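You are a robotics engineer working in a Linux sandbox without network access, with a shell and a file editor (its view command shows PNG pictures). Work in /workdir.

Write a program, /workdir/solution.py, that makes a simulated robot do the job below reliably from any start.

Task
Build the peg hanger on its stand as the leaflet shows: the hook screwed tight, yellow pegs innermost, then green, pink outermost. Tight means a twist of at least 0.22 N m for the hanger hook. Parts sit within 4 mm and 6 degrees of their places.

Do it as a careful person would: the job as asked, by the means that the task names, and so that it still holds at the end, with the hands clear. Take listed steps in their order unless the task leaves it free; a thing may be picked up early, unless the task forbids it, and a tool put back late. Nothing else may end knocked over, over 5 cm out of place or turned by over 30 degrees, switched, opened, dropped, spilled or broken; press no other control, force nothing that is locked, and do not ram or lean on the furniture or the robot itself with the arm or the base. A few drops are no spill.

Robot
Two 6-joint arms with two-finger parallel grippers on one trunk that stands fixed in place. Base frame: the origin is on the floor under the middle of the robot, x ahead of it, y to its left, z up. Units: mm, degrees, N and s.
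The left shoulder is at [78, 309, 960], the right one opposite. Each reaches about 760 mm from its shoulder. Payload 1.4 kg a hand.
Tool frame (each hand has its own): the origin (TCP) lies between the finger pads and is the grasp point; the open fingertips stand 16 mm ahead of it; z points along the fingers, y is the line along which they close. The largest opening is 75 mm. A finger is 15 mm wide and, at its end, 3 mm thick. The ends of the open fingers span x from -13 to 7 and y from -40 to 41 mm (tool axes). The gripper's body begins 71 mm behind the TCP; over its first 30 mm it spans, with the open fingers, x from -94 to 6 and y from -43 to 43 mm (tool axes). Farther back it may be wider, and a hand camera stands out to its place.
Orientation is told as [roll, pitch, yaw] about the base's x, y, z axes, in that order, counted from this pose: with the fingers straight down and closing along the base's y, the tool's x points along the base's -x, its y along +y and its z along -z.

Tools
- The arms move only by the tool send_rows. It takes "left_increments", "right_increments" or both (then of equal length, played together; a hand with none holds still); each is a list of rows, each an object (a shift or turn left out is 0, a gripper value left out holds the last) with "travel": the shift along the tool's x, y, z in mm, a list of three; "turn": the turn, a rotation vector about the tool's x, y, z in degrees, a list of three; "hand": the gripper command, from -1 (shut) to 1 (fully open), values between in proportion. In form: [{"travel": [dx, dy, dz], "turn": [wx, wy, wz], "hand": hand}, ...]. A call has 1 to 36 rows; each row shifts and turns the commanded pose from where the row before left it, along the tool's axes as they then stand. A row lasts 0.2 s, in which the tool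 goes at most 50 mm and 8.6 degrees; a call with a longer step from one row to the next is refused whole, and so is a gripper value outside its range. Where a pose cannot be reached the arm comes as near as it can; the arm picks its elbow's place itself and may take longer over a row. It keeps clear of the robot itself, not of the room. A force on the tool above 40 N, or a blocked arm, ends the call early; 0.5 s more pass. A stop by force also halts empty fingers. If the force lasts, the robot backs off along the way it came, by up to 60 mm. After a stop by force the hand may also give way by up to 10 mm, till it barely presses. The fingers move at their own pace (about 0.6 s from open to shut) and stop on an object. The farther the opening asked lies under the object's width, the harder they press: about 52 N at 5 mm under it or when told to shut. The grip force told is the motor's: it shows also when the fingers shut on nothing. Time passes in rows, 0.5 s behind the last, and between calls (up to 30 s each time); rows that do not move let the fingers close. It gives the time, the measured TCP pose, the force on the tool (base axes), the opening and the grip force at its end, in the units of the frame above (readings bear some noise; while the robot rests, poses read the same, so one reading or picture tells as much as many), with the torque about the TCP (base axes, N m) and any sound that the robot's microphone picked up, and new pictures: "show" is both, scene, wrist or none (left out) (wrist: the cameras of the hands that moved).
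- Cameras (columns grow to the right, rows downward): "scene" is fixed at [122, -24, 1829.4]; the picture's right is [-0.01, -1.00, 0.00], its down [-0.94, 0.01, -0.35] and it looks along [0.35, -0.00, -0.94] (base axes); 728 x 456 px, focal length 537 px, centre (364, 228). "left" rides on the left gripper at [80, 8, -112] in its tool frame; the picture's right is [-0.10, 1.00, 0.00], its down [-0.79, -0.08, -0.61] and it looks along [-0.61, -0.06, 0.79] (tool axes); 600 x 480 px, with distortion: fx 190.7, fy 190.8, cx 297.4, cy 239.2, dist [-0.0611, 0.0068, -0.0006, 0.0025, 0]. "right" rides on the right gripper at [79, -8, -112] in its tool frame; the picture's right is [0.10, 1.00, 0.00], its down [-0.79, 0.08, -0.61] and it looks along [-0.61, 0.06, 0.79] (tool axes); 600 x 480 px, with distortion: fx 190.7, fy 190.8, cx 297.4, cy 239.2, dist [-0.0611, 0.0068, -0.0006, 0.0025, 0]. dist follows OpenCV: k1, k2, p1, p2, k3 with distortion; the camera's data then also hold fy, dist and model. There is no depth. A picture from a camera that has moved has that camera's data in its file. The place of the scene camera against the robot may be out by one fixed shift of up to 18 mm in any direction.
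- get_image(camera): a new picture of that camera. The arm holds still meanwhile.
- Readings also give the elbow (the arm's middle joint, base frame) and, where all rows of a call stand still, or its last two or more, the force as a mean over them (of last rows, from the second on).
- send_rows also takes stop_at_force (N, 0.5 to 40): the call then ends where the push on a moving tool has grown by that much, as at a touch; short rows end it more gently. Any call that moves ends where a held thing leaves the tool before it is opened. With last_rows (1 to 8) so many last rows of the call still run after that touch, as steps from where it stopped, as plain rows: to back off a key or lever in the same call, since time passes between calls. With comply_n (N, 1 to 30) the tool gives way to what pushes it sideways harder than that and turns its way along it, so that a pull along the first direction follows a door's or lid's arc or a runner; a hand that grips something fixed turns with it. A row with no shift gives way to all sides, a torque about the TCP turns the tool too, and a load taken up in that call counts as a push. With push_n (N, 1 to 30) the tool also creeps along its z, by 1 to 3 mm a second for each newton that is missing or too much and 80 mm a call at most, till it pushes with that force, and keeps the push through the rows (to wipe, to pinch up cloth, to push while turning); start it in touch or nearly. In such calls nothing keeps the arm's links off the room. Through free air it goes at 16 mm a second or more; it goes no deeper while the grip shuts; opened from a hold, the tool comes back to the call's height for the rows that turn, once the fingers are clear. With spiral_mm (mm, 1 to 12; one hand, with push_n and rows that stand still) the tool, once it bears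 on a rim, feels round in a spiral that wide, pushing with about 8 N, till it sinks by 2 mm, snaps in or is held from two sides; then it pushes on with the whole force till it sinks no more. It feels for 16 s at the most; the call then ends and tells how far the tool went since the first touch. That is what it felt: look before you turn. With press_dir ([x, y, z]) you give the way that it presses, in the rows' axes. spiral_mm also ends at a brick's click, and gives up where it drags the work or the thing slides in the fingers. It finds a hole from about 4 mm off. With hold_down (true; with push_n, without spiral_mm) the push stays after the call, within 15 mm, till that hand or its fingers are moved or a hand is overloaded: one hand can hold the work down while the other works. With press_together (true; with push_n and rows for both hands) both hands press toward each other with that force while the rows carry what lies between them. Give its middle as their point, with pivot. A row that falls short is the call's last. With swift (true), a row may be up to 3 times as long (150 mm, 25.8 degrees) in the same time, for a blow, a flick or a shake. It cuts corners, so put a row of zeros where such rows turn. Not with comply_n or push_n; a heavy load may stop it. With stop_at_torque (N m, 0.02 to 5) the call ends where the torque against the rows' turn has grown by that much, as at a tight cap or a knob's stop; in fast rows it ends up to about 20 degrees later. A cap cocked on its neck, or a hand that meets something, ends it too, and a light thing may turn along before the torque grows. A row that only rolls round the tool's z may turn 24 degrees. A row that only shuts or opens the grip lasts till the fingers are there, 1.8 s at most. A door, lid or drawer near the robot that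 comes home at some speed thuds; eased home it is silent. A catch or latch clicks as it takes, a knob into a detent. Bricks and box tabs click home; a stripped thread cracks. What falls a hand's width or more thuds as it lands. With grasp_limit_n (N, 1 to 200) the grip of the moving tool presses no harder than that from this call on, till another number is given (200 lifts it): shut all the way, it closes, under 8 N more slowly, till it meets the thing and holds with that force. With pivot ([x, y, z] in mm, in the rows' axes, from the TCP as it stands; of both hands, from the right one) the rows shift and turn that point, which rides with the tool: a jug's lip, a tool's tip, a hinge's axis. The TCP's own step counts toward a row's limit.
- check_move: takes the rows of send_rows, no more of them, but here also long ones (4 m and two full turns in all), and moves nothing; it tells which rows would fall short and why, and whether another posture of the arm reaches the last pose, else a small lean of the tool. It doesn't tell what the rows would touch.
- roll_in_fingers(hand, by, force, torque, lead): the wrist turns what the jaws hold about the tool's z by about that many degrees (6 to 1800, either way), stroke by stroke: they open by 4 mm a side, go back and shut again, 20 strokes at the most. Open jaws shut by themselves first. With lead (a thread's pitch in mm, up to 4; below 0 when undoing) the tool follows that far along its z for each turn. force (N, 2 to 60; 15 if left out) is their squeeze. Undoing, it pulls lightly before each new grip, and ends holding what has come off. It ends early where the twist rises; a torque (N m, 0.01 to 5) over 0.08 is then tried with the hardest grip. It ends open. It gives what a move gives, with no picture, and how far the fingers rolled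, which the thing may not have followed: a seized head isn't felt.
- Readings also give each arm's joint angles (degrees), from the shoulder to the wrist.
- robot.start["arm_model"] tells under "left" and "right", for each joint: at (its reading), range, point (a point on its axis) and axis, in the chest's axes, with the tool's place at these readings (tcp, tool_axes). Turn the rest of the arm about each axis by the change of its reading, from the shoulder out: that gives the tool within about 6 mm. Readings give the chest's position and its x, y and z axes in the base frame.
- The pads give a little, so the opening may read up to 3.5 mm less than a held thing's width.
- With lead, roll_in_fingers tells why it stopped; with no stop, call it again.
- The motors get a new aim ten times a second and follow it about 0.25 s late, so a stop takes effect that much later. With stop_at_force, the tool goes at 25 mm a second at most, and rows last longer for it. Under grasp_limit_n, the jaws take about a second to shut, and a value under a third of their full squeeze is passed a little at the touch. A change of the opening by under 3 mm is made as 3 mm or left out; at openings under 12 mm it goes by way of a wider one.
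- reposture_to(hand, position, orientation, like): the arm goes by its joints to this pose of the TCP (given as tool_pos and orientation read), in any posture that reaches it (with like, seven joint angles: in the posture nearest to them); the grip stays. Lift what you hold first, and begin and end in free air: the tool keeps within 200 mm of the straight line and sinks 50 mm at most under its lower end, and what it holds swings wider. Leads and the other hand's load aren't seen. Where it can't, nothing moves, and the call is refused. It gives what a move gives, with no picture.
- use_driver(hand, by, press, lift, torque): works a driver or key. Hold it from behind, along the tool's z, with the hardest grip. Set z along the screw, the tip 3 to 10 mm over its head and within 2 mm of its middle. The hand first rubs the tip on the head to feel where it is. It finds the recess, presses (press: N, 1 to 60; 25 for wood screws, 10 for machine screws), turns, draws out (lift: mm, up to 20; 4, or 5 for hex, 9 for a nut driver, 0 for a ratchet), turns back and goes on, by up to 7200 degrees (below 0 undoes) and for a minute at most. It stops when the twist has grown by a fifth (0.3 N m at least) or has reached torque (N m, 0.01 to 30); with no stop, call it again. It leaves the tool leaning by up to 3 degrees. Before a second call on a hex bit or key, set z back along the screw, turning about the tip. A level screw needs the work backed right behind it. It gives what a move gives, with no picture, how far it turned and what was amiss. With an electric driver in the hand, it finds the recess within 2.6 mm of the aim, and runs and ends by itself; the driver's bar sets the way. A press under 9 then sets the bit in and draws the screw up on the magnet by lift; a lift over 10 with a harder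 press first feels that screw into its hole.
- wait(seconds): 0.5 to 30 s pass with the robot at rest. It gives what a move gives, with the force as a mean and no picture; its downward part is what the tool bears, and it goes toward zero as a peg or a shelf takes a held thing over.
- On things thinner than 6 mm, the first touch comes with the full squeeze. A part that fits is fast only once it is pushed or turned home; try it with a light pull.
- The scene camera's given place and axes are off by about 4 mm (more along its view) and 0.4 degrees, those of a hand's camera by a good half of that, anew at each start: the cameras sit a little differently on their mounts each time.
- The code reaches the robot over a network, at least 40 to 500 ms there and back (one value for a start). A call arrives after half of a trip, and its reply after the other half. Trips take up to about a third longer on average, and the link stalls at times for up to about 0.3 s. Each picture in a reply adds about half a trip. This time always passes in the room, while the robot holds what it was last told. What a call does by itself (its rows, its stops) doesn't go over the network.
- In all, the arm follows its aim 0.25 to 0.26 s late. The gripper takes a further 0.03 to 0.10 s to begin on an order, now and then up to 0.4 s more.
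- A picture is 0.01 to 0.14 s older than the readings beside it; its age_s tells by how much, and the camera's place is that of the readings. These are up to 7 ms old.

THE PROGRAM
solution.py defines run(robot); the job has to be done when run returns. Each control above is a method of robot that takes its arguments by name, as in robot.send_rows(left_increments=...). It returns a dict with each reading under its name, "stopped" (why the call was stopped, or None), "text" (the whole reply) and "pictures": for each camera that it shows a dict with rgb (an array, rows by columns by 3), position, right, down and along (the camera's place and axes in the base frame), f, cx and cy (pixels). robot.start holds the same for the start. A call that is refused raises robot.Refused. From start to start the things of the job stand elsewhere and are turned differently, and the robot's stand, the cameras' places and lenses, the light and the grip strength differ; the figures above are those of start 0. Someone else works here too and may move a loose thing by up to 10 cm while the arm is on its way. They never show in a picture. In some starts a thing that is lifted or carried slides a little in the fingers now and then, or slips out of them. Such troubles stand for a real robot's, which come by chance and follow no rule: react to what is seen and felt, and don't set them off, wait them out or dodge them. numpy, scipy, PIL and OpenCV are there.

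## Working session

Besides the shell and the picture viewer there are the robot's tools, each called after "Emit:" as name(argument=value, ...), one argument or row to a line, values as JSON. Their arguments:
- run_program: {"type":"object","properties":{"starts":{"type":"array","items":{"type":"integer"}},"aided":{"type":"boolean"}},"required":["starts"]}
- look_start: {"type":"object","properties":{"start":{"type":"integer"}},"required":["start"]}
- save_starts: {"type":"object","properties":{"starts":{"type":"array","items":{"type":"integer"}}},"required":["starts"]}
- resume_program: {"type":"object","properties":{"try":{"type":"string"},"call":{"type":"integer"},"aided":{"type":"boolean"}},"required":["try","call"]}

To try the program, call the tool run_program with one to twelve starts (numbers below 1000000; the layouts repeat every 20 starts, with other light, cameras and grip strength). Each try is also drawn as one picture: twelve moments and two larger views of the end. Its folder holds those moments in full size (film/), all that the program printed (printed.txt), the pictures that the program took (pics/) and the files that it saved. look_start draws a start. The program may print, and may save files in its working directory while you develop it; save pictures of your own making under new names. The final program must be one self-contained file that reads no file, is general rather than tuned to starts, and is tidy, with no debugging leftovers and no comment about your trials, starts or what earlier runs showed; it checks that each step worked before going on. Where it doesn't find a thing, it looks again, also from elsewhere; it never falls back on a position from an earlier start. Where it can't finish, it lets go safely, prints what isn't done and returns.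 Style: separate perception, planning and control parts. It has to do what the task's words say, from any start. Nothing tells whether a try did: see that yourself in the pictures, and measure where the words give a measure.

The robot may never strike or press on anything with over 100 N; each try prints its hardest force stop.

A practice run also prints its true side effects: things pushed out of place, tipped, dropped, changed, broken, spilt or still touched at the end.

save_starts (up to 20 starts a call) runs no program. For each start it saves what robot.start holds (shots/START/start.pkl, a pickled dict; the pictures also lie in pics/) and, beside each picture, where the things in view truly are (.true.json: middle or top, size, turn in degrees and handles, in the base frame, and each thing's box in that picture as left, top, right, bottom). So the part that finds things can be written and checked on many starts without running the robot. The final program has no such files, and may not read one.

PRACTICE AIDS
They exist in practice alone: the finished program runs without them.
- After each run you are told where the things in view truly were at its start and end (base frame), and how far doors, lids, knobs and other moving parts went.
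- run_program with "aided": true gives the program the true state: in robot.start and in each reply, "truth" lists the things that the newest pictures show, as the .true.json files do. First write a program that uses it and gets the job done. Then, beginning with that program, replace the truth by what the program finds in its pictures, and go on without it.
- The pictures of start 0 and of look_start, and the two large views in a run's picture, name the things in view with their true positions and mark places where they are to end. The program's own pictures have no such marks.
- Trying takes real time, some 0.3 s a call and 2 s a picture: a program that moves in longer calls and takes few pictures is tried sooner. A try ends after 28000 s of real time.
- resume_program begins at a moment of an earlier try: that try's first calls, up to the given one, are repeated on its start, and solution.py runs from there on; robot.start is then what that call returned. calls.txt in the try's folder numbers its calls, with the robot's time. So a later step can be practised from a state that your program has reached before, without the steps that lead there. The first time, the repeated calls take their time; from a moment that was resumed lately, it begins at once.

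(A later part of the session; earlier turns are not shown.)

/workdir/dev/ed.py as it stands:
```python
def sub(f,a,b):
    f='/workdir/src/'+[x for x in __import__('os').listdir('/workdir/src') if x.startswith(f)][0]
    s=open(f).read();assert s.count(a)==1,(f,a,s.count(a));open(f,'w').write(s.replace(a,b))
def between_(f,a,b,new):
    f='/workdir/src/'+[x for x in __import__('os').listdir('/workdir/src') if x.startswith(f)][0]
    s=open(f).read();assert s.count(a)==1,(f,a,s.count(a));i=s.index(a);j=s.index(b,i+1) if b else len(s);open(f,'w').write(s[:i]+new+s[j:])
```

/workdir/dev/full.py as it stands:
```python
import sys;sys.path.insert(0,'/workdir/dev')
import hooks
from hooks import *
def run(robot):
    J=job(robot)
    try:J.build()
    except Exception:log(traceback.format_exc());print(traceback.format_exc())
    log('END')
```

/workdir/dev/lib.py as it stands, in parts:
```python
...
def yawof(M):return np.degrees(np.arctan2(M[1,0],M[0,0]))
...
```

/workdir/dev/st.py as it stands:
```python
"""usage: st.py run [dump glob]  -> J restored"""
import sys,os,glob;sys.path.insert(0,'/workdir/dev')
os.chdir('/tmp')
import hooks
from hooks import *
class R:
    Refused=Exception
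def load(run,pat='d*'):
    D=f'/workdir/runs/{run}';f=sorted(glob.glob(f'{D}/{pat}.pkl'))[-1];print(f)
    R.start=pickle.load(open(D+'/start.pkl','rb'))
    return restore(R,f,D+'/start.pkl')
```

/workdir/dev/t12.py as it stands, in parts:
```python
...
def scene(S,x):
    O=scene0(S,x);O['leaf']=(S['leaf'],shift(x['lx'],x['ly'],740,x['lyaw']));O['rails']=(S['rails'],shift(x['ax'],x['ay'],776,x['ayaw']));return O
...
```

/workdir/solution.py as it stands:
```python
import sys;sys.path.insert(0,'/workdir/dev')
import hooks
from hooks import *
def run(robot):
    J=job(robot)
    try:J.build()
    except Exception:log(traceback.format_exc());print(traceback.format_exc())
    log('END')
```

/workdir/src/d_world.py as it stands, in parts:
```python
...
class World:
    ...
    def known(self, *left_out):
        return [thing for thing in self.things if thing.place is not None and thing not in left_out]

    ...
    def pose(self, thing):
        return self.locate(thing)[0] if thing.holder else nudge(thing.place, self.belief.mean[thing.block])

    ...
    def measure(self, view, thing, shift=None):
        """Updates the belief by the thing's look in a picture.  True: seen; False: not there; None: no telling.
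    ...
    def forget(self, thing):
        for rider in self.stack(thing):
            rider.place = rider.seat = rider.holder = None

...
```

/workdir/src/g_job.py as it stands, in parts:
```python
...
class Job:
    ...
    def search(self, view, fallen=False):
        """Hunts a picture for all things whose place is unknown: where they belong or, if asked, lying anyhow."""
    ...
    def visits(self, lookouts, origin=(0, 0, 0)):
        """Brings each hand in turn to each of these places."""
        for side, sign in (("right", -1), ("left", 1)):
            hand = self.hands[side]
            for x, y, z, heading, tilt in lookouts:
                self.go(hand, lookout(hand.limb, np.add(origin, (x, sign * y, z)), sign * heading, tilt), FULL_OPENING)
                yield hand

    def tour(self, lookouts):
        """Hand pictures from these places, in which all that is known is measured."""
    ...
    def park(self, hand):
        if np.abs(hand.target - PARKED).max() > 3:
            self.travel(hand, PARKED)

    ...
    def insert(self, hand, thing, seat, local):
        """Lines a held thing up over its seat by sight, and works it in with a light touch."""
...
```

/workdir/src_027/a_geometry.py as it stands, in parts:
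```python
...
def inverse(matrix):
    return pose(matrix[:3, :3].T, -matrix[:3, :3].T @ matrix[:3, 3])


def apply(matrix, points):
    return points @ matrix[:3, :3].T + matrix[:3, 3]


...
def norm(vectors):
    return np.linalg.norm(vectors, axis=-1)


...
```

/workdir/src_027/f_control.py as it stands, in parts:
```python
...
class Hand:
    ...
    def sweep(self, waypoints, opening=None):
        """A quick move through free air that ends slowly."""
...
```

```bash
cd /workdir/dev && cat > /tmp/e3.py <<'EOF'
import sys;sys.path.insert(0,'/workdir/dev')
from ed import *
between_('g_','    def overview(self):','    def visits','''    def scene(self):
        return self.world.view("scene", self.robot.get_image(camera="scene")["pictures"]["scene"])

    def overview(self):
        for hand in self.hands.values():
            self.park(hand)
        return self.scene()

''')
between_('g_','    def tour(self, lookouts):','        for view in self.tour(FIRST','''    def tour(self, lookouts):
        """Hand pictures from these places; known things are measured in them, or forgotten if they are not there."""
        world = self.world
        for hand in self.visits(lookouts):
            view = hand.view()
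            for thing in sorted(world.known(self.rails), key=lambda thing: (thing is not self.stand, thing.part is PEG)):
                if thing.place is not None and norm(world.pose(thing)[:3, 3] - view.told[:3, 3]) < 480 + thing.part.body.radius:
                    if world.measure(view, thing, None if thing.seat in self.holes else KNOCK) is False:
                        if thing.loose and not thing.seat:
                            world.forget(thing)
            yield view

    def survey(self):
        world = self.world
        self.search(self.scene())
        for hand in self.hands.values():
            hand.sweep([PARKED])
        self.search(self.scene())
''')
EOF
python3 /tmp/e3.py && python3 - <<'EOF'
import sys;sys.path.insert(0,'/workdir/dev')
from st import *
print([(p.name,round(p.body.radius)) for p in PARTS.values()])
EOF
cat > h9.py <<'EOF'
"""start pictures: what is found"""
import sys;sys.path.insert(0,'/workdir/dev')
from st import *
import json
fs=sorted(glob.glob('/workdir/runs/02[567]_*/start.pkl'))[int(sys.argv[1])::2]
for f in fs:
    D=os.path.dirname(f);n=int(D.split('start')[1])%20
    R.start=pickle.load(open(f,'rb'));J=hooks.J=Job(R);W=J.world
    J.search(W.view('scene',R.start['pictures']['scene']))
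    T=json.load(open(glob.glob(f'/workdir/shots/{n}/pics/*scene.true.json')[0]))['things']
    err=[]
    for t in [J.hub,J.stand]+J.arms:
        if t.place is not None:
            c=apply(W.pose(t),t.part.body.centre);err.append(round(min([norm(c[:2]-u['centre'][:2]) for u in T if t.part.name in u['name']]+[999])))
    L=W.pose(J.leaflet) if J.leaflet.place is not None else None
    print(os.path.basename(D),n,None if L is None else (L[:3,3].round(),round(yawof(L@inverse(LEAFLET.rests[0])))),err,'missing',collections.Counter(t.part.name for t in W.things if t.place is None and t is not J.rails),flush=True)
EOF
(python3 h9.py 0 > /tmp/a.txt 2>&1 & python3 h9.py 1 > /tmp/b.txt 2>&1; wait); cat /tmp/a.txt /tmp/b.txt | cut -c1-220 | sed 's/Counter//; s/array//'
```

```text
[('stand', 70), ('hub', 45), ('arm', 77), ('hook', 45), ('peg', 47), ('rack', 136), ('rails', 112), ('leaflet', 258)]
025_start40 0 (([659., -68., 743.]), -6) [12, 999, 11, 11, 12, 12] missing ()
025_start42 2 (([ 661., -120.,  743.]), 7) [21, 999, 18, 19, 19] missing ({'arm': 1})
025_start44 4 (([ 663., -115.,  743.]), 14) [17, 999, 15, 16, 16, 16] missing ()
026_start46 6 (([689., -86., 745.]), 3) [17, 999, 16, 16, 16, 17] missing ()
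026_start48 8 (([647., -65., 747.]), 2) [11, 999, 11, 13] missing ({'peg': 12, 'arm': 2, 'rack': 1})
026_start50 10 (([720., 109., 743.]), 13) [18, 999, 17, 17, 17, 17] missing ()
026_start52 12 (([717.,   9., 743.]), 10) [25, 999, 23, 23, 23, 24] missing ()
027_start53 13 (([757., -72., 743.]), 19) [999, 1] missing ({'arm': 3, 'hub': 1})
027_start55 15 (([728., -45., 743.]), 11) [24, 999, 22, 22, 23, 23] missing ()
027_start58 18 (([693., -66., 751.]), 19) [4, 5, 4, 5, 4] missing ({'stand': 1, 'peg': 1})
027_start61 1 (([683., -81., 743.]), -1) [25, 999, 22, 22, 23, 23] missing ()
027_start63 3 (([ 617., -129.,  748.]), 5) [5, 999, 6, 7, 8, 8] missing ({'peg': 2})
027_start65 5 (([ 639., -114.,  743.]), 17) [27, 999, 25] missing ({'arm': 3})
025_start41 1 (([693., -80., 753.]), -1) [11, 999, 11, 10, 10, 10] missing ()
025_start43 3 (([ 605., -118.,  752.]), 5) [10, 999, 10, 9, 9, 9] missing ()
025_start45 5 (([649., -99., 743.]), 17) [13, 999, 12] missing ({'arm': 3})
026_start47 7 (([ 644., -171.,  743.]), 21) [25, 999, 22, 23, 25, 24] missing ()
026_start49 9 (([701., -98., 744.]), 16) [11, 999, 11, 11, 12, 12] missing ()
026_start51 11 (([734.,  66., 743.]), 2) [19, 999, 19, 19, 18, 19] missing ()
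026_start57 17 (([668., -88., 748.]), -12) [13, 999, 11, 11, 11, 10] missing ({'peg': 12, 'rack': 1})
027_start54 14 (([ 759., -110.,  745.]), 20) [22, 999, 21, 20, 19, 19] missing ()
027_start56 16 (([713., -32., 749.]), -2) [3, 999, 3, 3, 4, 4] missing ({'peg': 1})
027_start59 19 (([ 614., -116.,  747.]), 0) [1, 999, 1, 2, 2] missing ({'arm': 1})
027_start62 2 (([ 673., -125.,  747.]), 7) [5, 999, 4, 3, 3, 4] missing ()
027_start64 4 (([ 670., -107.,  743.]), 13) [14, 999, 16, 14, 16, 16] missing ()
027_start77 17 (([683., -98., 744.]), -13) [4, 999, 3, 4, 6, 7] missing ()
```

```bash
cd /workdir && cp dev/full.py solution.py && rm -rf src_028 && cp -r src src_028 && python3 dev/build.py /tmp/built.py && wc -l /tmp/built.py
```

```text
/tmp/built.py 2220 lines; longest 141
2220 /tmp/built.py
```

Emit:
run_program(
  starts=[53,58,66,67,68,69,70,71,72,73,74,75],
)

```text
start 53: the program ran to its end; ended at 2252 s after 752 calls; force stops 0; side effects: none; picture: runs/028_start53/film.png
truly, at the start (base frame, mm): hanger hub middle [691.0, 239.0, 765.0], turned -93.0 degrees; hanger arm middle [400.0, 203.0, 761.0], turned -74.0 degrees; hanger arm middle [448.0, 217.0, 761.0], turned -74.0 degrees; hanger arm middle [496.0, 231.0, 761.0], turned -74.0 degrees; hanger arm middle [544.0, 245.0, 761.0], turned -74.0 degrees; hanging peg middle [510.0, -369.0, 797.0], turned -90.0 degrees; hanging peg middle [460.0, -231.0, 797.0], turned -90.0 degrees; hanging peg middle [460.0, -369.0, 797.0], turned -90.0 degrees; hanging peg middle [560.0, -369.0, 797.0], turned -90.0 degrees; hanging peg middle [460.0, -323.0, 797.0], turned -90.0 degrees; hanging peg middle [510.0, -277.0, 797.0], turned -90.0 degrees; hanging peg middle [560.0,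 -231.0, 797.0], turned -90.0 degrees; hanging peg middle [510.0, -231.0, 797.0], turned -90.0 degrees; hanging peg middle [560.0, -277.0, 797.0], turned -90.0 degrees; hanging peg middle [560.0, -323.0, 797.0], turned -90.0 degrees; hanging peg middle [460.0, -277.0, 797.0], turned -90.0 degrees
truly, at the end (base frame, mm): hanger hub middle [535.0, 0.0, 850.0], turned -134.0 degrees; hanger arm middle [474.0, -64.0, 848.0], turned -133.0 degrees; hanger arm middle [596.0, 63.0, 848.0], turned 46.0 degrees; hanger arm middle [471.0, 60.0, 848.0], turned 137.0 degrees; hanger arm middle [598.0, -61.0, 848.0], turned -44.0 degrees; hanging peg middle [486.0, 47.0, 830.0], turned -107.0 degrees; hanging peg middle [583.0, 49.0, 830.0], turned -90.0 degrees; hanging peg middle [487.0, -49.0, 830.0], turned -62.0 degrees; hanging peg middle [583.0, -47.0, 830.0], turned -89.0 degrees; hanging peg middle [460.0, -78.0, 830.0], turned -89.0 degrees; hanging peg middle [457.0, 74.0, 830.0], turned 2.0 degrees; hanging peg middle [613.0, -75.0, 830.0], turned -133.0 degrees; hanging peg middle [610.0, 79.0, 830.0], turned -130.0 degrees; hanging peg middle [427.0, 101.0, 830.0], turned -118.0 degrees; hanging peg middle [641.0, -103.0, 830.0], turned -135.0 degrees; hanging peg middle [637.0, 106.0, 830.0], turned -103.0 degrees

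start 58: the program ran to its end; ended at 2415 s after 799 calls; force stops 0; side effects: none; picture: runs/028_start58/film.png
truly, at the start (base frame, mm): hanger hub middle [626.0, 252.0, 765.0], turned -76.0 degrees; hanger arm middle [393.0, 287.0, 761.0], turned -108.0 degrees; hanger arm middle [440.0, 271.0, 761.0], turned -108.0 degrees; hanger arm middle [488.0, 255.0, 761.0], turned -108.0 degrees; hanger arm middle [535.0, 240.0, 761.0], turned -108.0 degrees; hanging peg middle [510.0, -369.0, 797.0], turned -90.0 degrees; hanging peg middle [460.0, -231.0, 797.0], turned -90.0 degrees; hanging peg middle [460.0, -369.0, 797.0], turned -90.0 degrees; hanging peg middle [560.0, -369.0, 797.0], turned -90.0 degrees; hanging peg middle [460.0, -323.0, 797.0], turned -90.0 degrees; hanging peg middle [510.0, -277.0, 797.0], turned -90.0 degrees; hanging peg middle [560.0, -231.0, 797.0], turned -90.0 degrees; hanging peg middle [510.0, -231.0, 797.0], turned -90.0 degrees; hanging peg middle [560.0, -277.0, 797.0], turned -90.0 degrees; hanging peg middle [560.0, -323.0, 797.0], turned -90.0 degrees; hanging peg middle [460.0, -277.0, 797.0], turned -90.0 degrees
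truly, at the end (base frame, mm): hanger hub middle [535.0, 0.0, 850.0], turned -135.0 degrees; hanger arm middle [596.0, -63.0, 848.0], turned -47.0 degrees; hanger arm middle [473.0, 62.0, 848.0], turned 135.0 degrees; hanger arm middle [598.0, 62.0, 848.0], turned 45.0 degrees; hanger arm middle [473.0, -62.0, 848.0], turned -135.0 degrees; hanging peg middle [487.0, 48.0, 830.0], turned -59.0 degrees; hanging peg middle [584.0, 48.0, 830.0], turned -91.0 degrees; hanging peg middle [487.0, -47.0, 830.0], turned -89.0 degrees; hanging peg middle [582.0, -49.0, 830.0], turned -44.0 degrees; hanging peg middle [458.0, -76.0, 830.0], turned -60.0 degrees; hanging peg middle [459.0, 77.0, 830.0], turned -4.0 degrees; hanging peg middle [609.0, -78.0, 830.0], turned -47.0 degrees; hanging peg middle [613.0, 76.0, 830.0], turned -118.0 degrees; hanging peg middle [431.0, -104.0, 830.0], turned -113.0 degrees; hanging peg middle [637.0, -108.0, 830.0], turned -78.0 degrees; hanging peg middle [641.0, 105.0, 830.0], turned -107.0 degrees

start 66: the program ran to its end; ended at 2261 s after 818 calls; force stops 0; side effects: none; picture: runs/028_start66/film.png
truly, at the start (base frame, mm): hanger hub middle [682.0, 204.0, 765.0], turned -54.0 degrees; hanger arm middle [413.0, 324.0, 761.0], turned -80.0 degrees; hanger arm middle [462.0, 332.0, 761.0], turned -80.0 degrees; hanger arm middle [511.0, 341.0, 761.0], turned -80.0 degrees; hanger arm middle [561.0, 349.0, 761.0], turned -80.0 degrees; hanging peg middle [510.0, -369.0, 797.0], turned -90.0 degrees; hanging peg middle [460.0, -231.0, 797.0], turned -90.0 degrees; hanging peg middle [460.0, -369.0, 797.0], turned -90.0 degrees; hanging peg middle [560.0, -369.0, 797.0], turned -90.0 degrees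; hanging peg middle [460.0, -323.0, 797.0], turned -90.0 degrees; hanging peg middle [510.0, -277.0, 797.0], turned -90.0 degrees; hanging peg middle [560.0, -231.0, 797.0], turned -90.0 degrees; hanging peg middle [510.0, -231.0, 797.0], turned -90.0 degrees; hanging peg middle [560.0, -277.0, 797.0], turned -90.0 degrees; hanging peg middle [560.0, -323.0, 797.0], turned -90.0 degrees; hanging peg middle [460.0, -277.0, 797.0], turned -90.0 degrees
truly, at the end (base frame, mm): hanger hub middle [535.0, 0.0, 850.0], turned -136.0 degrees; hanger arm middle [598.0, 61.0, 848.0], turned 44.0 degrees; hanger arm middle [473.0, 63.0, 848.0], turned 134.0 degrees; hanger arm middle [595.0, -64.0, 848.0], turned -47.0 degrees; hanger arm middle [471.0, -60.0, 848.0], turned -137.0 degrees; hanging peg middle [581.0, -50.0, 830.0], turned -79.0 degrees; hanging peg middle [584.0, 48.0, 830.0], turned -90.0 degrees; hanging peg middle [485.0, -46.0, 830.0], turned -74.0 degrees; hanging peg middle [488.0, 49.0, 830.0], turned -58.0 degrees; hanging peg middle [455.0, -74.0, 830.0], turned -90.0 degrees; hanging peg middle [608.0, -79.0, 830.0], turned -18.0 degrees; hanging peg middle [460.0, 78.0, 830.0], turned -61.0 degrees; hanging peg middle [612.0, 75.0, 830.0], turned -104.0 degrees; hanging peg middle [432.0, 107.0, 830.0], turned -40.0 degrees; hanging peg middle [635.0, -109.0, 830.0], turned -62.0 degrees; hanging peg middle [642.0, 102.0, 830.0], turned -108.0 degrees

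start 67: the program ran to its end; ended at 822 s after 326 calls; force stops 0; side effects: none; picture: runs/028_start67/film.png
truly, at the start (base frame, mm): hanger hub middle [668.0, 192.0, 765.0], turned -52.0 degrees; hanger arm middle [408.0, 336.0, 761.0], turned -118.0 degrees; hanger arm middle [452.0, 312.0, 761.0], turned -118.0 degrees; hanger arm middle [496.0, 288.0, 761.0], turned -118.0 degrees; hanger arm middle [540.0, 265.0, 761.0], turned -118.0 degrees; hanging peg middle [510.0, -369.0, 797.0], turned -90.0 degrees; hanging peg middle [460.0, -231.0, 797.0], turned -90.0 degrees; hanging peg middle [460.0, -369.0, 797.0], turned -90.0 degrees; hanging peg middle [560.0, -369.0, 797.0], turned -90.0 degrees; hanging peg middle [460.0, -323.0, 797.0], turned -90.0 degrees; hanging peg middle [510.0, -277.0, 797.0], turned -90.0 degrees; hanging peg middle [560.0, -231.0, 797.0], turned -90.0 degrees; hanging peg middle [510.0, -231.0, 797.0], turned -90.0 degrees; hanging peg middle [560.0, -277.0, 797.0], turned -90.0 degrees; hanging peg middle [560.0, -323.0, 797.0], turned -90.0 degrees; hanging peg middle [460.0, -277.0, 797.0], turned -90.0 degrees
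truly, at the end (base frame, mm): hanger hub middle [535.0, 0.0, 850.0], turned -134.0 degrees; hanger arm middle [474.0, -63.0, 846.0], turned -134.0 degrees; hanger arm middle [472.0, 62.0, 846.0], turned 136.0 degrees; hanger arm middle [598.0, -61.0, 846.0], turned -44.0 degrees; hanger arm middle [597.0, 63.0, 846.0], turned 46.0 degrees; hanging peg middle [510.0, -369.0, 797.0], turned -90.0 degrees; hanging peg middle [460.0, -231.0, 797.0], turned -90.0 degrees; hanging peg middle [460.0, -369.0, 797.0], turned -90.0 degrees; hanging peg middle [560.0, -369.0, 797.0], turned -90.0 degrees; hanging peg middle [460.0, -323.0, 797.0], turned -90.0 degrees; hanging peg middle [510.0, -277.0, 797.0], turned -90.0 degrees; hanging peg middle [560.0, -231.0, 797.0], turned -90.0 degrees; hanging peg middle [510.0, -231.0, 797.0], turned -90.0 degrees; hanging peg middle [560.0, -277.0, 797.0], turned -90.0 degrees; hanging peg middle [560.0, -323.0, 797.0], turned -90.0 degrees; hanging peg middle [460.0, -277.0, 797.0], turned -90.0 degrees
Cannot put the hook on the hub: the white hook has moved.
Not done: put the hook on the hub
Not done: screw the hook tight
Not done: hang the yellow pegs
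Not done: hang the green pegs
Not done: hang the pink pegs

start 68: the program ran to its end; ended at 2167 s after 763 calls; force stops 0; side effects: none; picture: runs/028_start68/film.png
truly, at the start (base frame, mm): hanger hub middle [698.0, 226.0, 765.0], turned -108.0 degrees; hanger arm middle [379.0, 240.0, 761.0], turned -67.0 degrees; hanger arm middle [425.0, 260.0, 761.0], turned -67.0 degrees; hanger arm middle [471.0, 279.0, 761.0], turned -67.0 degrees; hanger arm middle [517.0, 299.0, 761.0], turned -67.0 degrees; hanging peg middle [510.0, -369.0, 797.0], turned -90.0 degrees; hanging peg middle [460.0, -231.0, 797.0], turned -90.0 degrees; hanging peg middle [460.0, -369.0, 797.0], turned -90.0 degrees; hanging peg middle [560.0, -369.0, 797.0], turned -90.0 degrees; hanging peg middle [460.0, -323.0, 797.0], turned -90.0 degrees; hanging peg middle [510.0, -277.0, 797.0], turned -90.0 degrees; hanging peg middle [560.0, -231.0, 797.0], turned -90.0 degrees; hanging peg middle [510.0, -231.0, 797.0], turned -90.0 degrees; hanging peg middle [560.0, -277.0, 797.0], turned -90.0 degrees; hanging peg middle [560.0, -323.0, 797.0], turned -90.0 degrees; hanging peg middle [460.0, -277.0, 797.0], turned -90.0 degrees
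truly, at the end (base frame, mm): hanger hub middle [535.0, 0.0, 850.0], turned -135.0 degrees; hanger arm middle [596.0, 63.0, 848.0], turned 46.0 degrees; hanger arm middle [472.0, -62.0, 848.0], turned -135.0 degrees; hanger arm middle [597.0, -63.0, 848.0], turned -45.0 degrees; hanger arm middle [473.0, 63.0, 848.0], turned 134.0 degrees; hanging peg middle [583.0, -48.0, 830.0], turned -90.0 degrees; hanging peg middle [582.0, 48.0, 830.0], turned -89.0 degrees; hanging peg middle [487.0, 48.0, 830.0], turned -123.0 degrees; hanging peg middle [486.0, -49.0, 830.0], turned -79.0 degrees; hanging peg middle [458.0, -76.0, 830.0], turned -90.0 degrees; hanging peg middle [611.0, -77.0, 830.0], turned -122.0 degrees; hanging peg middle [459.0, 77.0, 830.0], turned -91.0 degrees; hanging peg middle [610.0, 77.0, 830.0], turned -101.0 degrees; hanging peg middle [429.0, -104.0, 830.0], turned -137.0 degrees; hanging peg middle [639.0, -106.0, 830.0], turned -77.0 degrees; hanging peg middle [638.0, 106.0, 830.0], turned -89.0 degrees

start 69: the program ran to its end; ended at 2281 s after 808 calls; force stops 0; side effects: none; picture: runs/028_start69/film.png
truly, at the start (base frame, mm): hanger hub middle [718.0, 238.0, 765.0], turned -112.0 degrees; hanger arm middle [402.0, 309.0, 761.0], turned -117.0 degrees; hanger arm middle [446.0, 286.0, 761.0], turned -117.0 degrees; hanger arm middle [491.0, 263.0, 761.0], turned -117.0 degrees; hanger arm middle [535.0, 240.0, 761.0], turned -117.0 degrees; hanging peg middle [510.0, -369.0, 797.0], turned -90.0 degrees; hanging peg middle [460.0, -231.0, 797.0], turned -90.0 degrees; hanging peg middle [460.0, -369.0, 797.0], turned -90.0 degrees; hanging peg middle [560.0, -369.0, 797.0], turned -90.0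 degrees; hanging peg middle [460.0, -323.0, 797.0], turned -90.0 degrees; hanging peg middle [510.0, -277.0, 797.0], turned -90.0 degrees; hanging peg middle [560.0, -231.0, 797.0], turned -90.0 degrees; hanging peg middle [510.0, -231.0, 797.0], turned -90.0 degrees; hanging peg middle [560.0, -277.0, 797.0], turned -90.0 degrees; hanging peg middle [560.0, -323.0, 797.0], turned -90.0 degrees; hanging peg middle [460.0, -277.0, 797.0], turned -90.0 degrees
truly, at the end (base frame, mm): hanger hub middle [535.0, 0.0, 850.0], turned -134.0 degrees; hanger arm middle [598.0, -61.0, 848.0], turned -45.0 degrees; hanger arm middle [472.0, 61.0, 848.0], turned 136.0 degrees; hanger arm middle [597.0, 63.0, 848.0], turned 46.0 degrees; hanger arm middle [474.0, -62.0, 848.0], turned -134.0 degrees; hanging peg middle [584.0, -47.0, 830.0], turned -74.0 degrees; hanging peg middle [583.0, 49.0, 830.0], turned -86.0 degrees; hanging peg middle [485.0, 48.0, 830.0], turned -123.0 degrees; hanging peg middle [487.0, -48.0, 830.0], turned -47.0 degrees; hanging peg middle [457.0, 76.0, 830.0], turned 3.0 degrees; hanging peg middle [459.0, -77.0, 830.0], turned -41.0 degrees; hanging peg middle [612.0, -76.0, 830.0], turned -106.0 degrees; hanging peg middle [611.0, 78.0, 830.0], turned -132.0 degrees; hanging peg middle [432.0, -105.0, 830.0], turned -136.0 degrees; hanging peg middle [641.0, -104.0, 830.0], turned -122.0 degrees; hanging peg middle [638.0, 106.0, 830.0], turned -90.0 degrees

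start 70: the program ran to its end; ended at 2074 s after 764 calls; force stops 0; side effects: none; picture: runs/028_start70/film.png
truly, at the start (base frame, mm): hanger hub middle [536.0, 104.0, 765.0], turned -84.0 degrees; hanger arm middle [394.0, 306.0, 761.0], turned -85.0 degrees; hanger arm middle [444.0, 310.0, 761.0], turned -85.0 degrees; hanger arm middle [493.0, 314.0, 761.0], turned -85.0 degrees; hanger arm middle [543.0, 318.0, 761.0], turned -85.0 degrees; hanging peg middle [510.0, -369.0, 797.0], turned -90.0 degrees; hanging peg middle [460.0, -231.0, 797.0], turned -90.0 degrees; hanging peg middle [460.0, -369.0, 797.0], turned -90.0 degrees; hanging peg middle [560.0, -369.0, 797.0], turned -90.0 degrees; hanging peg middle [460.0, -323.0, 797.0], turned -90.0 degrees; hanging peg middle [510.0, -277.0, 797.0], turned -90.0 degrees; hanging peg middle [560.0, -231.0, 797.0], turned -90.0 degrees; hanging peg middle [510.0, -231.0, 797.0], turned -90.0 degrees; hanging peg middle [560.0, -277.0, 797.0], turned -90.0 degrees; hanging peg middle [560.0, -323.0, 797.0], turned -90.0 degrees; hanging peg middle [460.0, -277.0, 797.0], turned -90.0 degrees
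truly, at the end (base frame, mm): hanger hub middle [535.0, 0.0, 850.0], turned -135.0 degrees; hanger arm middle [598.0, 61.0, 848.0], turned 45.0 degrees; hanger arm middle [472.0, -62.0, 848.0], turned -135.0 degrees; hanger arm middle [472.0, 61.0, 848.0], turned 136.0 degrees; hanger arm middle [597.0, -62.0, 848.0], turned -45.0 degrees; hanging peg middle [583.0, -48.0, 830.0], turned -63.0 degrees; hanging peg middle [584.0, 47.0, 830.0], turned -92.0 degrees; hanging peg middle [486.0, 47.0, 830.0], turned -70.0 degrees; hanging peg middle [486.0, -48.0, 830.0], turned -122.0 degrees; hanging peg middle [458.0, 76.0, 830.0], turned -88.0 degrees; hanging peg middle [458.0, -76.0, 830.0], turned -88.0 degrees; hanging peg middle [611.0, -76.0, 830.0], turned -88.0 degrees; hanging peg middle [612.0, 75.0, 830.0], turned -108.0 degrees; hanging peg middle [429.0, -104.0, 830.0], turned -120.0 degrees; hanging peg middle [429.0, 103.0, 830.0], turned -119.0 degrees; hanging peg middle [641.0, 103.0, 830.0], turned -108.0 degrees

start 71: the program ran to its end; ended at 510 s after 198 calls; force stops 0; side effects: none; picture: runs/028_start71/film.png
truly, at the start (base frame, mm): hanger hub middle [596.0, 220.0, 765.0], turned -91.0 degrees; hanger arm middle [361.0, 341.0, 761.0], turned -93.0 degrees; hanger arm middle [411.0, 339.0, 761.0], turned -93.0 degrees; hanger arm middle [461.0, 337.0, 761.0], turned -93.0 degrees; hanger arm middle [511.0, 334.0, 761.0], turned -93.0 degrees; hanging peg middle [510.0, -369.0, 797.0], turned -90.0 degrees; hanging peg middle [460.0, -231.0, 797.0], turned -90.0 degrees; hanging peg middle [460.0, -369.0, 797.0], turned -90.0 degrees; hanging peg middle [560.0, -369.0, 797.0], turned -90.0 degrees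; hanging peg middle [460.0, -323.0, 797.0], turned -90.0 degrees; hanging peg middle [510.0, -277.0, 797.0], turned -90.0 degrees; hanging peg middle [560.0, -231.0, 797.0], turned -90.0 degrees; hanging peg middle [510.0, -231.0, 797.0], turned -90.0 degrees; hanging peg middle [560.0, -277.0, 797.0], turned -90.0 degrees; hanging peg middle [560.0, -323.0, 797.0], turned -90.0 degrees; hanging peg middle [460.0, -277.0, 797.0], turned -90.0 degrees
truly, at the end (base frame, mm): hanger hub middle [535.0, 0.0, 851.0], turned -135.0 degrees; hanger arm middle [473.0, 63.0, 846.0], turned 135.0 degrees; hanger arm middle [643.0, 41.0, 755.0], turned 63.0 degrees; hanger arm middle [597.0, 62.0, 846.0], turned 45.0 degrees; hanger arm middle [597.0, -62.0, 846.0], turned -45.0 degrees; hanging peg middle [510.0, -369.0, 797.0], turned -90.0 degrees; hanging peg middle [460.0, -231.0, 797.0], turned -90.0 degrees; hanging peg middle [460.0, -369.0, 797.0], turned -90.0 degrees; hanging peg middle [560.0, -369.0, 797.0], turned -90.0 degrees; hanging peg middle [460.0, -323.0, 797.0], turned -90.0 degrees; hanging peg middle [510.0, -277.0, 797.0], turned -90.0 degrees; hanging peg middle [560.0, -231.0, 797.0], turned -90.0 degrees; hanging peg middle [510.0, -231.0, 797.0], turned -90.0 degrees; hanging peg middle [560.0, -277.0, 797.0], turned -90.0 degrees; hanging peg middle [560.0, -323.0, 797.0], turned -90.0 degrees; hanging peg middle [460.0, -277.0, 797.0], turned -90.0 degrees
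Cannot put the arms into the hub: no way to bring the blue arm to its place.
Not done: put the arms into the hub
Not done: check the arms
Not done: put the hook on the hub
Not done: screw the hook tight
Not done: hang the yellow pegs
Not done: hang the green pegs
Not done: hang the pink pegs
Not done: check the hanger

start 72: the program ran to its end; ended at 2729 s after 945 calls; force stops 0; side effects: none; picture: runs/028_start72/film.png
truly, at the start (base frame, mm): hanger hub middle [653.0, 266.0, 765.0], turned -107.0 degrees; hanger arm middle [397.0, 194.0, 761.0], turned -88.0 degrees; hanger arm middle [447.0, 196.0, 761.0], turned -88.0 degrees; hanger arm middle [497.0, 198.0, 761.0], turned -88.0 degrees; hanger arm middle [547.0, 200.0, 761.0], turned -88.0 degrees; hanging peg middle [510.0, -369.0, 797.0], turned -90.0 degrees; hanging peg middle [460.0, -231.0, 797.0], turned -90.0 degrees; hanging peg middle [460.0, -369.0, 797.0], turned -90.0 degrees; hanging peg middle [560.0, -369.0, 797.0], turned -90.0 degrees; hanging peg middle [460.0, -323.0, 797.0], turned -90.0 degrees; hanging peg middle [510.0, -277.0, 797.0], turned -90.0 degrees; hanging peg middle [560.0, -231.0, 797.0], turned -90.0 degrees; hanging peg middle [510.0, -231.0, 797.0], turned -90.0 degrees; hanging peg middle [560.0, -277.0, 797.0], turned -90.0 degrees; hanging peg middle [560.0, -323.0, 797.0], turned -90.0 degrees; hanging peg middle [460.0, -277.0, 797.0], turned -90.0 degrees
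truly, at the end (base frame, mm): hanger hub middle [535.0, 0.0, 850.0], turned -134.0 degrees; hanger arm middle [474.0, -64.0, 848.0], turned -134.0 degrees; hanger arm middle [596.0, 64.0, 848.0], turned 46.0 degrees; hanger arm middle [598.0, -62.0, 848.0], turned -45.0 degrees; hanger arm middle [471.0, 60.0, 848.0], turned 137.0 degrees; hanging peg middle [488.0, -49.0, 830.0], turned -77.0 degrees; hanging peg middle [582.0, 49.0, 830.0], turned -89.0 degrees; hanging peg middle [485.0, 46.0, 830.0], turned 15.0 degrees; hanging peg middle [584.0, -47.0, 830.0], turned -78.0 degrees; hanging peg middle [456.0, 74.0, 830.0], turned -77.0 degrees; hanging peg middle [612.0, -76.0, 830.0], turned -12.0 degrees; hanging peg middle [460.0, -79.0, 830.0], turned -108.0 degrees; hanging peg middle [609.0, 78.0, 830.0], turned -117.0 degrees; hanging peg middle [641.0, -104.0, 830.0], turned -90.0 degrees; hanging peg middle [433.0, -107.0, 830.0], turned -120.0 degrees; hanging peg middle [637.0, 108.0, 830.0], turned -103.0 degrees

start 73: the program ran to its end; ended at 2345 s after 764 calls; force stops 0; side effects: none; picture: runs/028_start73/film.png
truly, at the start (base frame, mm): hanger hub middle [691.0, 239.0, 765.0], turned -93.0 degrees; hanger arm middle [400.0, 203.0, 761.0], turned -74.0 degrees; hanger arm middle [448.0, 217.0, 761.0], turned -74.0 degrees; hanger arm middle [496.0, 231.0, 761.0], turned -74.0 degrees; hanger arm middle [544.0, 245.0, 761.0], turned -74.0 degrees; hanging peg middle [510.0, -369.0, 797.0], turned -90.0 degrees; hanging peg middle [460.0, -231.0, 797.0], turned -90.0 degrees; hanging peg middle [460.0, -369.0, 797.0], turned -90.0 degrees; hanging peg middle [560.0, -369.0, 797.0], turned -90.0 degrees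; hanging peg middle [460.0, -323.0, 797.0], turned -90.0 degrees; hanging peg middle [510.0, -277.0, 797.0], turned -90.0 degrees; hanging peg middle [560.0, -231.0, 797.0], turned -90.0 degrees; hanging peg middle [510.0, -231.0, 797.0], turned -90.0 degrees; hanging peg middle [560.0, -277.0, 797.0], turned -90.0 degrees; hanging peg middle [560.0, -323.0, 797.0], turned -90.0 degrees; hanging peg middle [460.0, -277.0, 797.0], turned -90.0 degrees
truly, at the end (base frame, mm): hanger hub middle [535.0, 0.0, 850.0], turned -135.0 degrees; hanger arm middle [472.0, -61.0, 848.0], turned -136.0 degrees; hanger arm middle [598.0, 62.0, 848.0], turned 45.0 degrees; hanger arm middle [473.0, 63.0, 848.0], turned 135.0 degrees; hanger arm middle [597.0, -62.0, 848.0], turned -45.0 degrees; hanging peg middle [583.0, -48.0, 830.0], turned -90.0 degrees; hanging peg middle [583.0, 49.0, 830.0], turned -88.0 degrees; hanging peg middle [487.0, 48.0, 830.0], turned -122.0 degrees; hanging peg middle [486.0, -46.0, 830.0], turned -100.0 degrees; hanging peg middle [459.0, 77.0, 830.0], turned -133.0 degrees; hanging peg middle [457.0, -75.0, 830.0], turned -119.0 degrees; hanging peg middle [611.0, -76.0, 830.0], turned -95.0 degrees; hanging peg middle [612.0, 76.0, 830.0], turned -134.0 degrees; hanging peg middle [430.0, 106.0, 830.0], turned -28.0 degrees; hanging peg middle [639.0, -105.0, 830.0], turned -135.0 degrees; hanging peg middle [641.0, 104.0, 830.0], turned -106.0 degrees

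start 74: the program ran to its end; ended at 2176 s after 752 calls; force stops 0; side effects: none; picture: runs/028_start74/film.png
truly, at the start (base frame, mm): hanger hub middle [695.0, 260.0, 765.0], turned -82.0 degrees; hanger arm middle [384.0, 160.0, 761.0], turned -67.0 degrees; hanger arm middle [430.0, 180.0, 761.0], turned -67.0 degrees; hanger arm middle [477.0, 199.0, 761.0], turned -67.0 degrees; hanger arm middle [523.0, 218.0, 761.0], turned -67.0 degrees; hanging peg middle [510.0, -369.0, 797.0], turned -90.0 degrees; hanging peg middle [460.0, -231.0, 797.0], turned -90.0 degrees; hanging peg middle [460.0, -369.0, 797.0], turned -90.0 degrees; hanging peg middle [560.0, -369.0, 797.0], turned -90.0 degrees; hanging peg middle [460.0, -323.0, 797.0], turned -90.0 degrees; hanging peg middle [510.0, -277.0, 797.0], turned -90.0 degrees; hanging peg middle [560.0, -231.0, 797.0], turned -90.0 degrees; hanging peg middle [510.0, -231.0, 797.0], turned -90.0 degrees; hanging peg middle [560.0, -277.0, 797.0], turned -90.0 degrees; hanging peg middle [560.0, -323.0, 797.0], turned -90.0 degrees; hanging peg middle [460.0, -277.0, 797.0], turned -90.0 degrees
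truly, at the end (base frame, mm): hanger hub middle [535.0, 0.0, 850.0], turned -134.0 degrees; hanger arm middle [597.0, -62.0, 848.0], turned -45.0 degrees; hanger arm middle [473.0, -63.0, 848.0], turned -134.0 degrees; hanger arm middle [597.0, 62.0, 848.0], turned 45.0 degrees; hanger arm middle [472.0, 61.0, 848.0], turned 136.0 degrees; hanging peg middle [583.0, -49.0, 830.0], turned -62.0 degrees; hanging peg middle [583.0, 48.0, 830.0], turned -93.0 degrees; hanging peg middle [486.0, 48.0, 830.0], turned -123.0 degrees; hanging peg middle [486.0, -49.0, 830.0], turned -121.0 degrees; hanging peg middle [458.0, 76.0, 830.0], turned -77.0 degrees; hanging peg middle [459.0, -77.0, 830.0], turned -78.0 degrees; hanging peg middle [611.0, -77.0, 830.0], turned -88.0 degrees; hanging peg middle [611.0, 76.0, 830.0], turned -104.0 degrees; hanging peg middle [640.0, -105.0, 830.0], turned -59.0 degrees; hanging peg middle [431.0, -106.0, 830.0], turned -119.0 degrees; hanging peg middle [639.0, 105.0, 830.0], turned -103.0 degrees

start 75: the program ran to its end; ended at 2407 s after 842 calls; force stops 0; side effects: none; picture: runs/028_start75/film.png
truly, at the start (base frame, mm): hanger hub middle [660.0, 101.0, 765.0], turned -94.0 degrees; hanger arm middle [416.0, 307.0, 761.0], turned -103.0 degrees; hanger arm middle [465.0, 295.0, 761.0], turned -103.0 degrees; hanger arm middle [514.0, 284.0, 761.0], turned -103.0 degrees; hanger arm middle [562.0, 273.0, 761.0], turned -103.0 degrees; hanging peg middle [510.0, -369.0, 797.0], turned -90.0 degrees; hanging peg middle [460.0, -231.0, 797.0], turned -90.0 degrees; hanging peg middle [460.0, -369.0, 797.0], turned -90.0 degrees; hanging peg middle [560.0, -369.0, 797.0], turned -90.0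 degrees; hanging peg middle [460.0, -323.0, 797.0], turned -90.0 degrees; hanging peg middle [510.0, -277.0, 797.0], turned -90.0 degrees; hanging peg middle [560.0, -231.0, 797.0], turned -90.0 degrees; hanging peg middle [510.0, -231.0, 797.0], turned -90.0 degrees; hanging peg middle [560.0, -277.0, 797.0], turned -90.0 degrees; hanging peg middle [560.0, -323.0, 797.0], turned -90.0 degrees; hanging peg middle [460.0, -277.0, 797.0], turned -90.0 degrees
truly, at the end (base frame, mm): hanger hub middle [535.0, 0.0, 850.0], turned -134.0 degrees; hanger arm middle [474.0, -63.0, 848.0], turned -134.0 degrees; hanger arm middle [471.0, 61.0, 848.0], turned 137.0 degrees; hanger arm middle [598.0, -61.0, 848.0], turned -44.0 degrees; hanger arm middle [596.0, 64.0, 848.0], turned 46.0 degrees; hanging peg middle [584.0, -47.0, 830.0], turned -103.0 degrees; hanging peg middle [583.0, 49.0, 830.0], turned -89.0 degrees; hanging peg middle [487.0, -49.0, 830.0], turned -68.0 degrees; hanging peg middle [485.0, 47.0, 830.0], turned -105.0 degrees; hanging peg middle [460.0, -78.0, 830.0], turned -86.0 degrees; hanging peg middle [457.0, 75.0, 830.0], turned -53.0 degrees; hanging peg middle [612.0, -75.0, 830.0], turned -107.0 degrees; hanging peg middle [610.0, 78.0, 830.0], turned -101.0 degrees; hanging peg middle [427.0, 102.0, 830.0], turned -90.0 degrees; hanging peg middle [433.0, -107.0, 830.0], turned -120.0 degrees; hanging peg middle [638.0, 107.0, 830.0], turned -92.0 degrees
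```

```bash
cd /workdir; for d in runs/028_*; do echo "== $(basename $d)"; grep -E "SETBACK|FIND|FOUND|JUDGE.*False|Traceback" $d/log.txt | cut -c1-150 | head -24; done
```

```text
== 028_start53
[1280] SETBACK stopped in row 11 (right hand): the held thing left the tool; the commanded pose is now the measured one
[1286] FIND ['yellow peg']
[1292] FOUND yellow peg [ 440.03 -373.49  843.88] [-0.01 -0.    1.  ] -0.83 seat
[1601] JUDGE green peg [ 1.67 -5.17 -0.35] 2.08 False
== 028_start58
[1732] JUDGE green peg [ 2.51 -3.58  0.7 ] 0.60 False
== 028_start66
[90] SETBACK the white hub has moved
[554] SETBACK the white hook has moved
[563] SETBACK the white hook is not where it was
[569] FIND ['white hook']
[576] FOUND white hook [742.99 328.41 739.99] [-0.  0.  1.] -78.74 
[1676] JUDGE green peg [ 3.39 -2.87 -0.06] 3.41 False
== 028_start67
[75] SETBACK the white hub is not where it was
[80] FIND ['white hub']
[89] FOUND white hub [652.03 204.59 740.02] [-0. -0.  1.] -50.58 
[581] SETBACK the white hook has moved
[589] SETBACK the white hook has moved
[601] SETBACK the white hook has moved
[609] SETBACK the white hook has moved
[621] SETBACK the white hook has moved
[629] SETBACK the white hook is not where it was
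[636] FIND ['white hook']
[645] FOUND white hook [737.39 241.22 740.02] [ 0. -0.  1.] 64.10 
[655] SETBACK the white hook is not where it was
[662] FIND ['white hook']
[671] FOUND white hook [737.12 241.05 740.01] [ 0. -0.  1.] 63.54 
[681] SETBACK the white hook has moved
[692] SETBACK the white hook has moved
[715] SETBACK the white hook has moved
[724] SETBACK the white hook has moved
[731] SETBACK the white hook is not where it was
[738] FIND ['white hook']
[747] FOUND white hook [737.18 241.48 740.02] [ 0. -0.  1.] 63.98 
[757] SETBACK the white hook is not where it was
[764] FIND ['white hook']
[773] FOUND white hook [737.11 241.27 740.01] [ 0. -0.  1.] 64.12 
== 028_start68
[1546] JUDGE green peg [ 4.35 -3.32  0.67] 0.44 False
[1876] JUDGE pink peg [ 2.5  -3.78  0.17] 1.75 False
== 028_start69
== 028_start70
[1504] JUDGE green peg [ 4.66 -2.88  0.37] 0.93 False
== 028_start71
[346] SETBACK the blue arm did not stay where it was put
[346] FIND ['blue arm']
[360] FOUND blue arm [630.76  64.27 775.93] [0. 0. 1.] 63.63 
[470] SETBACK no way to bring the blue arm to its place
[470] SETBACK no way to bring the blue arm to its place
[470] SETBACK no way to bring the blue arm to its place
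[470] SETBACK no way to bring the blue arm to its place
[470] SETBACK no way to bring the blue arm to its place
[470] SETBACK no way to bring the blue arm to its place
[470] SETBACK no way to bring the blue arm to its place
[470] SETBACK no way to bring the blue arm to its place
[470] SETBACK no way to bring the blue arm to its place
[470] SETBACK no way to bring the blue arm to its place
[470] SETBACK no way to bring the blue arm to its place
[470] SETBACK no way to bring the blue arm to its place
[470] SETBACK no way to bring the blue arm to its place
[470] SETBACK no way to bring the blue arm to its place
[470] SETBACK no way to bring the blue arm to its place
[470] SETBACK no way to bring the blue arm to its place
[470] SETBACK no way to bring the blue arm to its place
[470] SETBACK no way to bring the blue arm to its place
[470] SETBACK no way to bring the blue arm to its place
[470] SETBACK no way to bring the blue arm to its place
[470] SETBACK no way to bring the blue arm to its place
== 028_start72
[80] FOUND white hub [628.83 351.35 739.85] [0. 0. 1.] -19.28 
[80] SETBACK the white hub is not where it was
[658] SETBACK the white hook is not where it was
[664] FIND ['white hook']
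[672] FOUND white hook [750.69 311.24 739.99] [-0. -0.  1.] -88.29 
[682] SETBACK the white hook is not where it was
[689] FIND ['white hook']
[697] FOUND white hook [750.73 311.33 739.99] [-0. -0.  1.] -88.37 
[707] SETBACK the white hook is not where it was
[714] FIND ['white hook']
[722] FOUND white hook [750.77 311.43 740.  ] [-0. -0.  1.] -88.52 
[732] SETBACK the white hook is not where it was
[738] FIND ['white hook']
[746] FOUND white hook [750.72 311.37 739.99] [-0. -0.  1.] -88.26 
[762] SETBACK the white hook has moved
[2072] JUDGE green peg [ 2.81 -4.11 -0.23] 4.21 False
== 028_start73
[554] FOUND white hook [585.4  317.86 739.93] [ 0. -0.  1.] -102.71 
[554] SETBACK the white hook is not where it was
[1685] JUDGE green peg [ 2.31 -6.53 -0.5 ] 3.01 False
== 028_start74
== 028_start75
[533] SETBACK the blue arm does not go in
[626] SETBACK the arm does not reach that far
```

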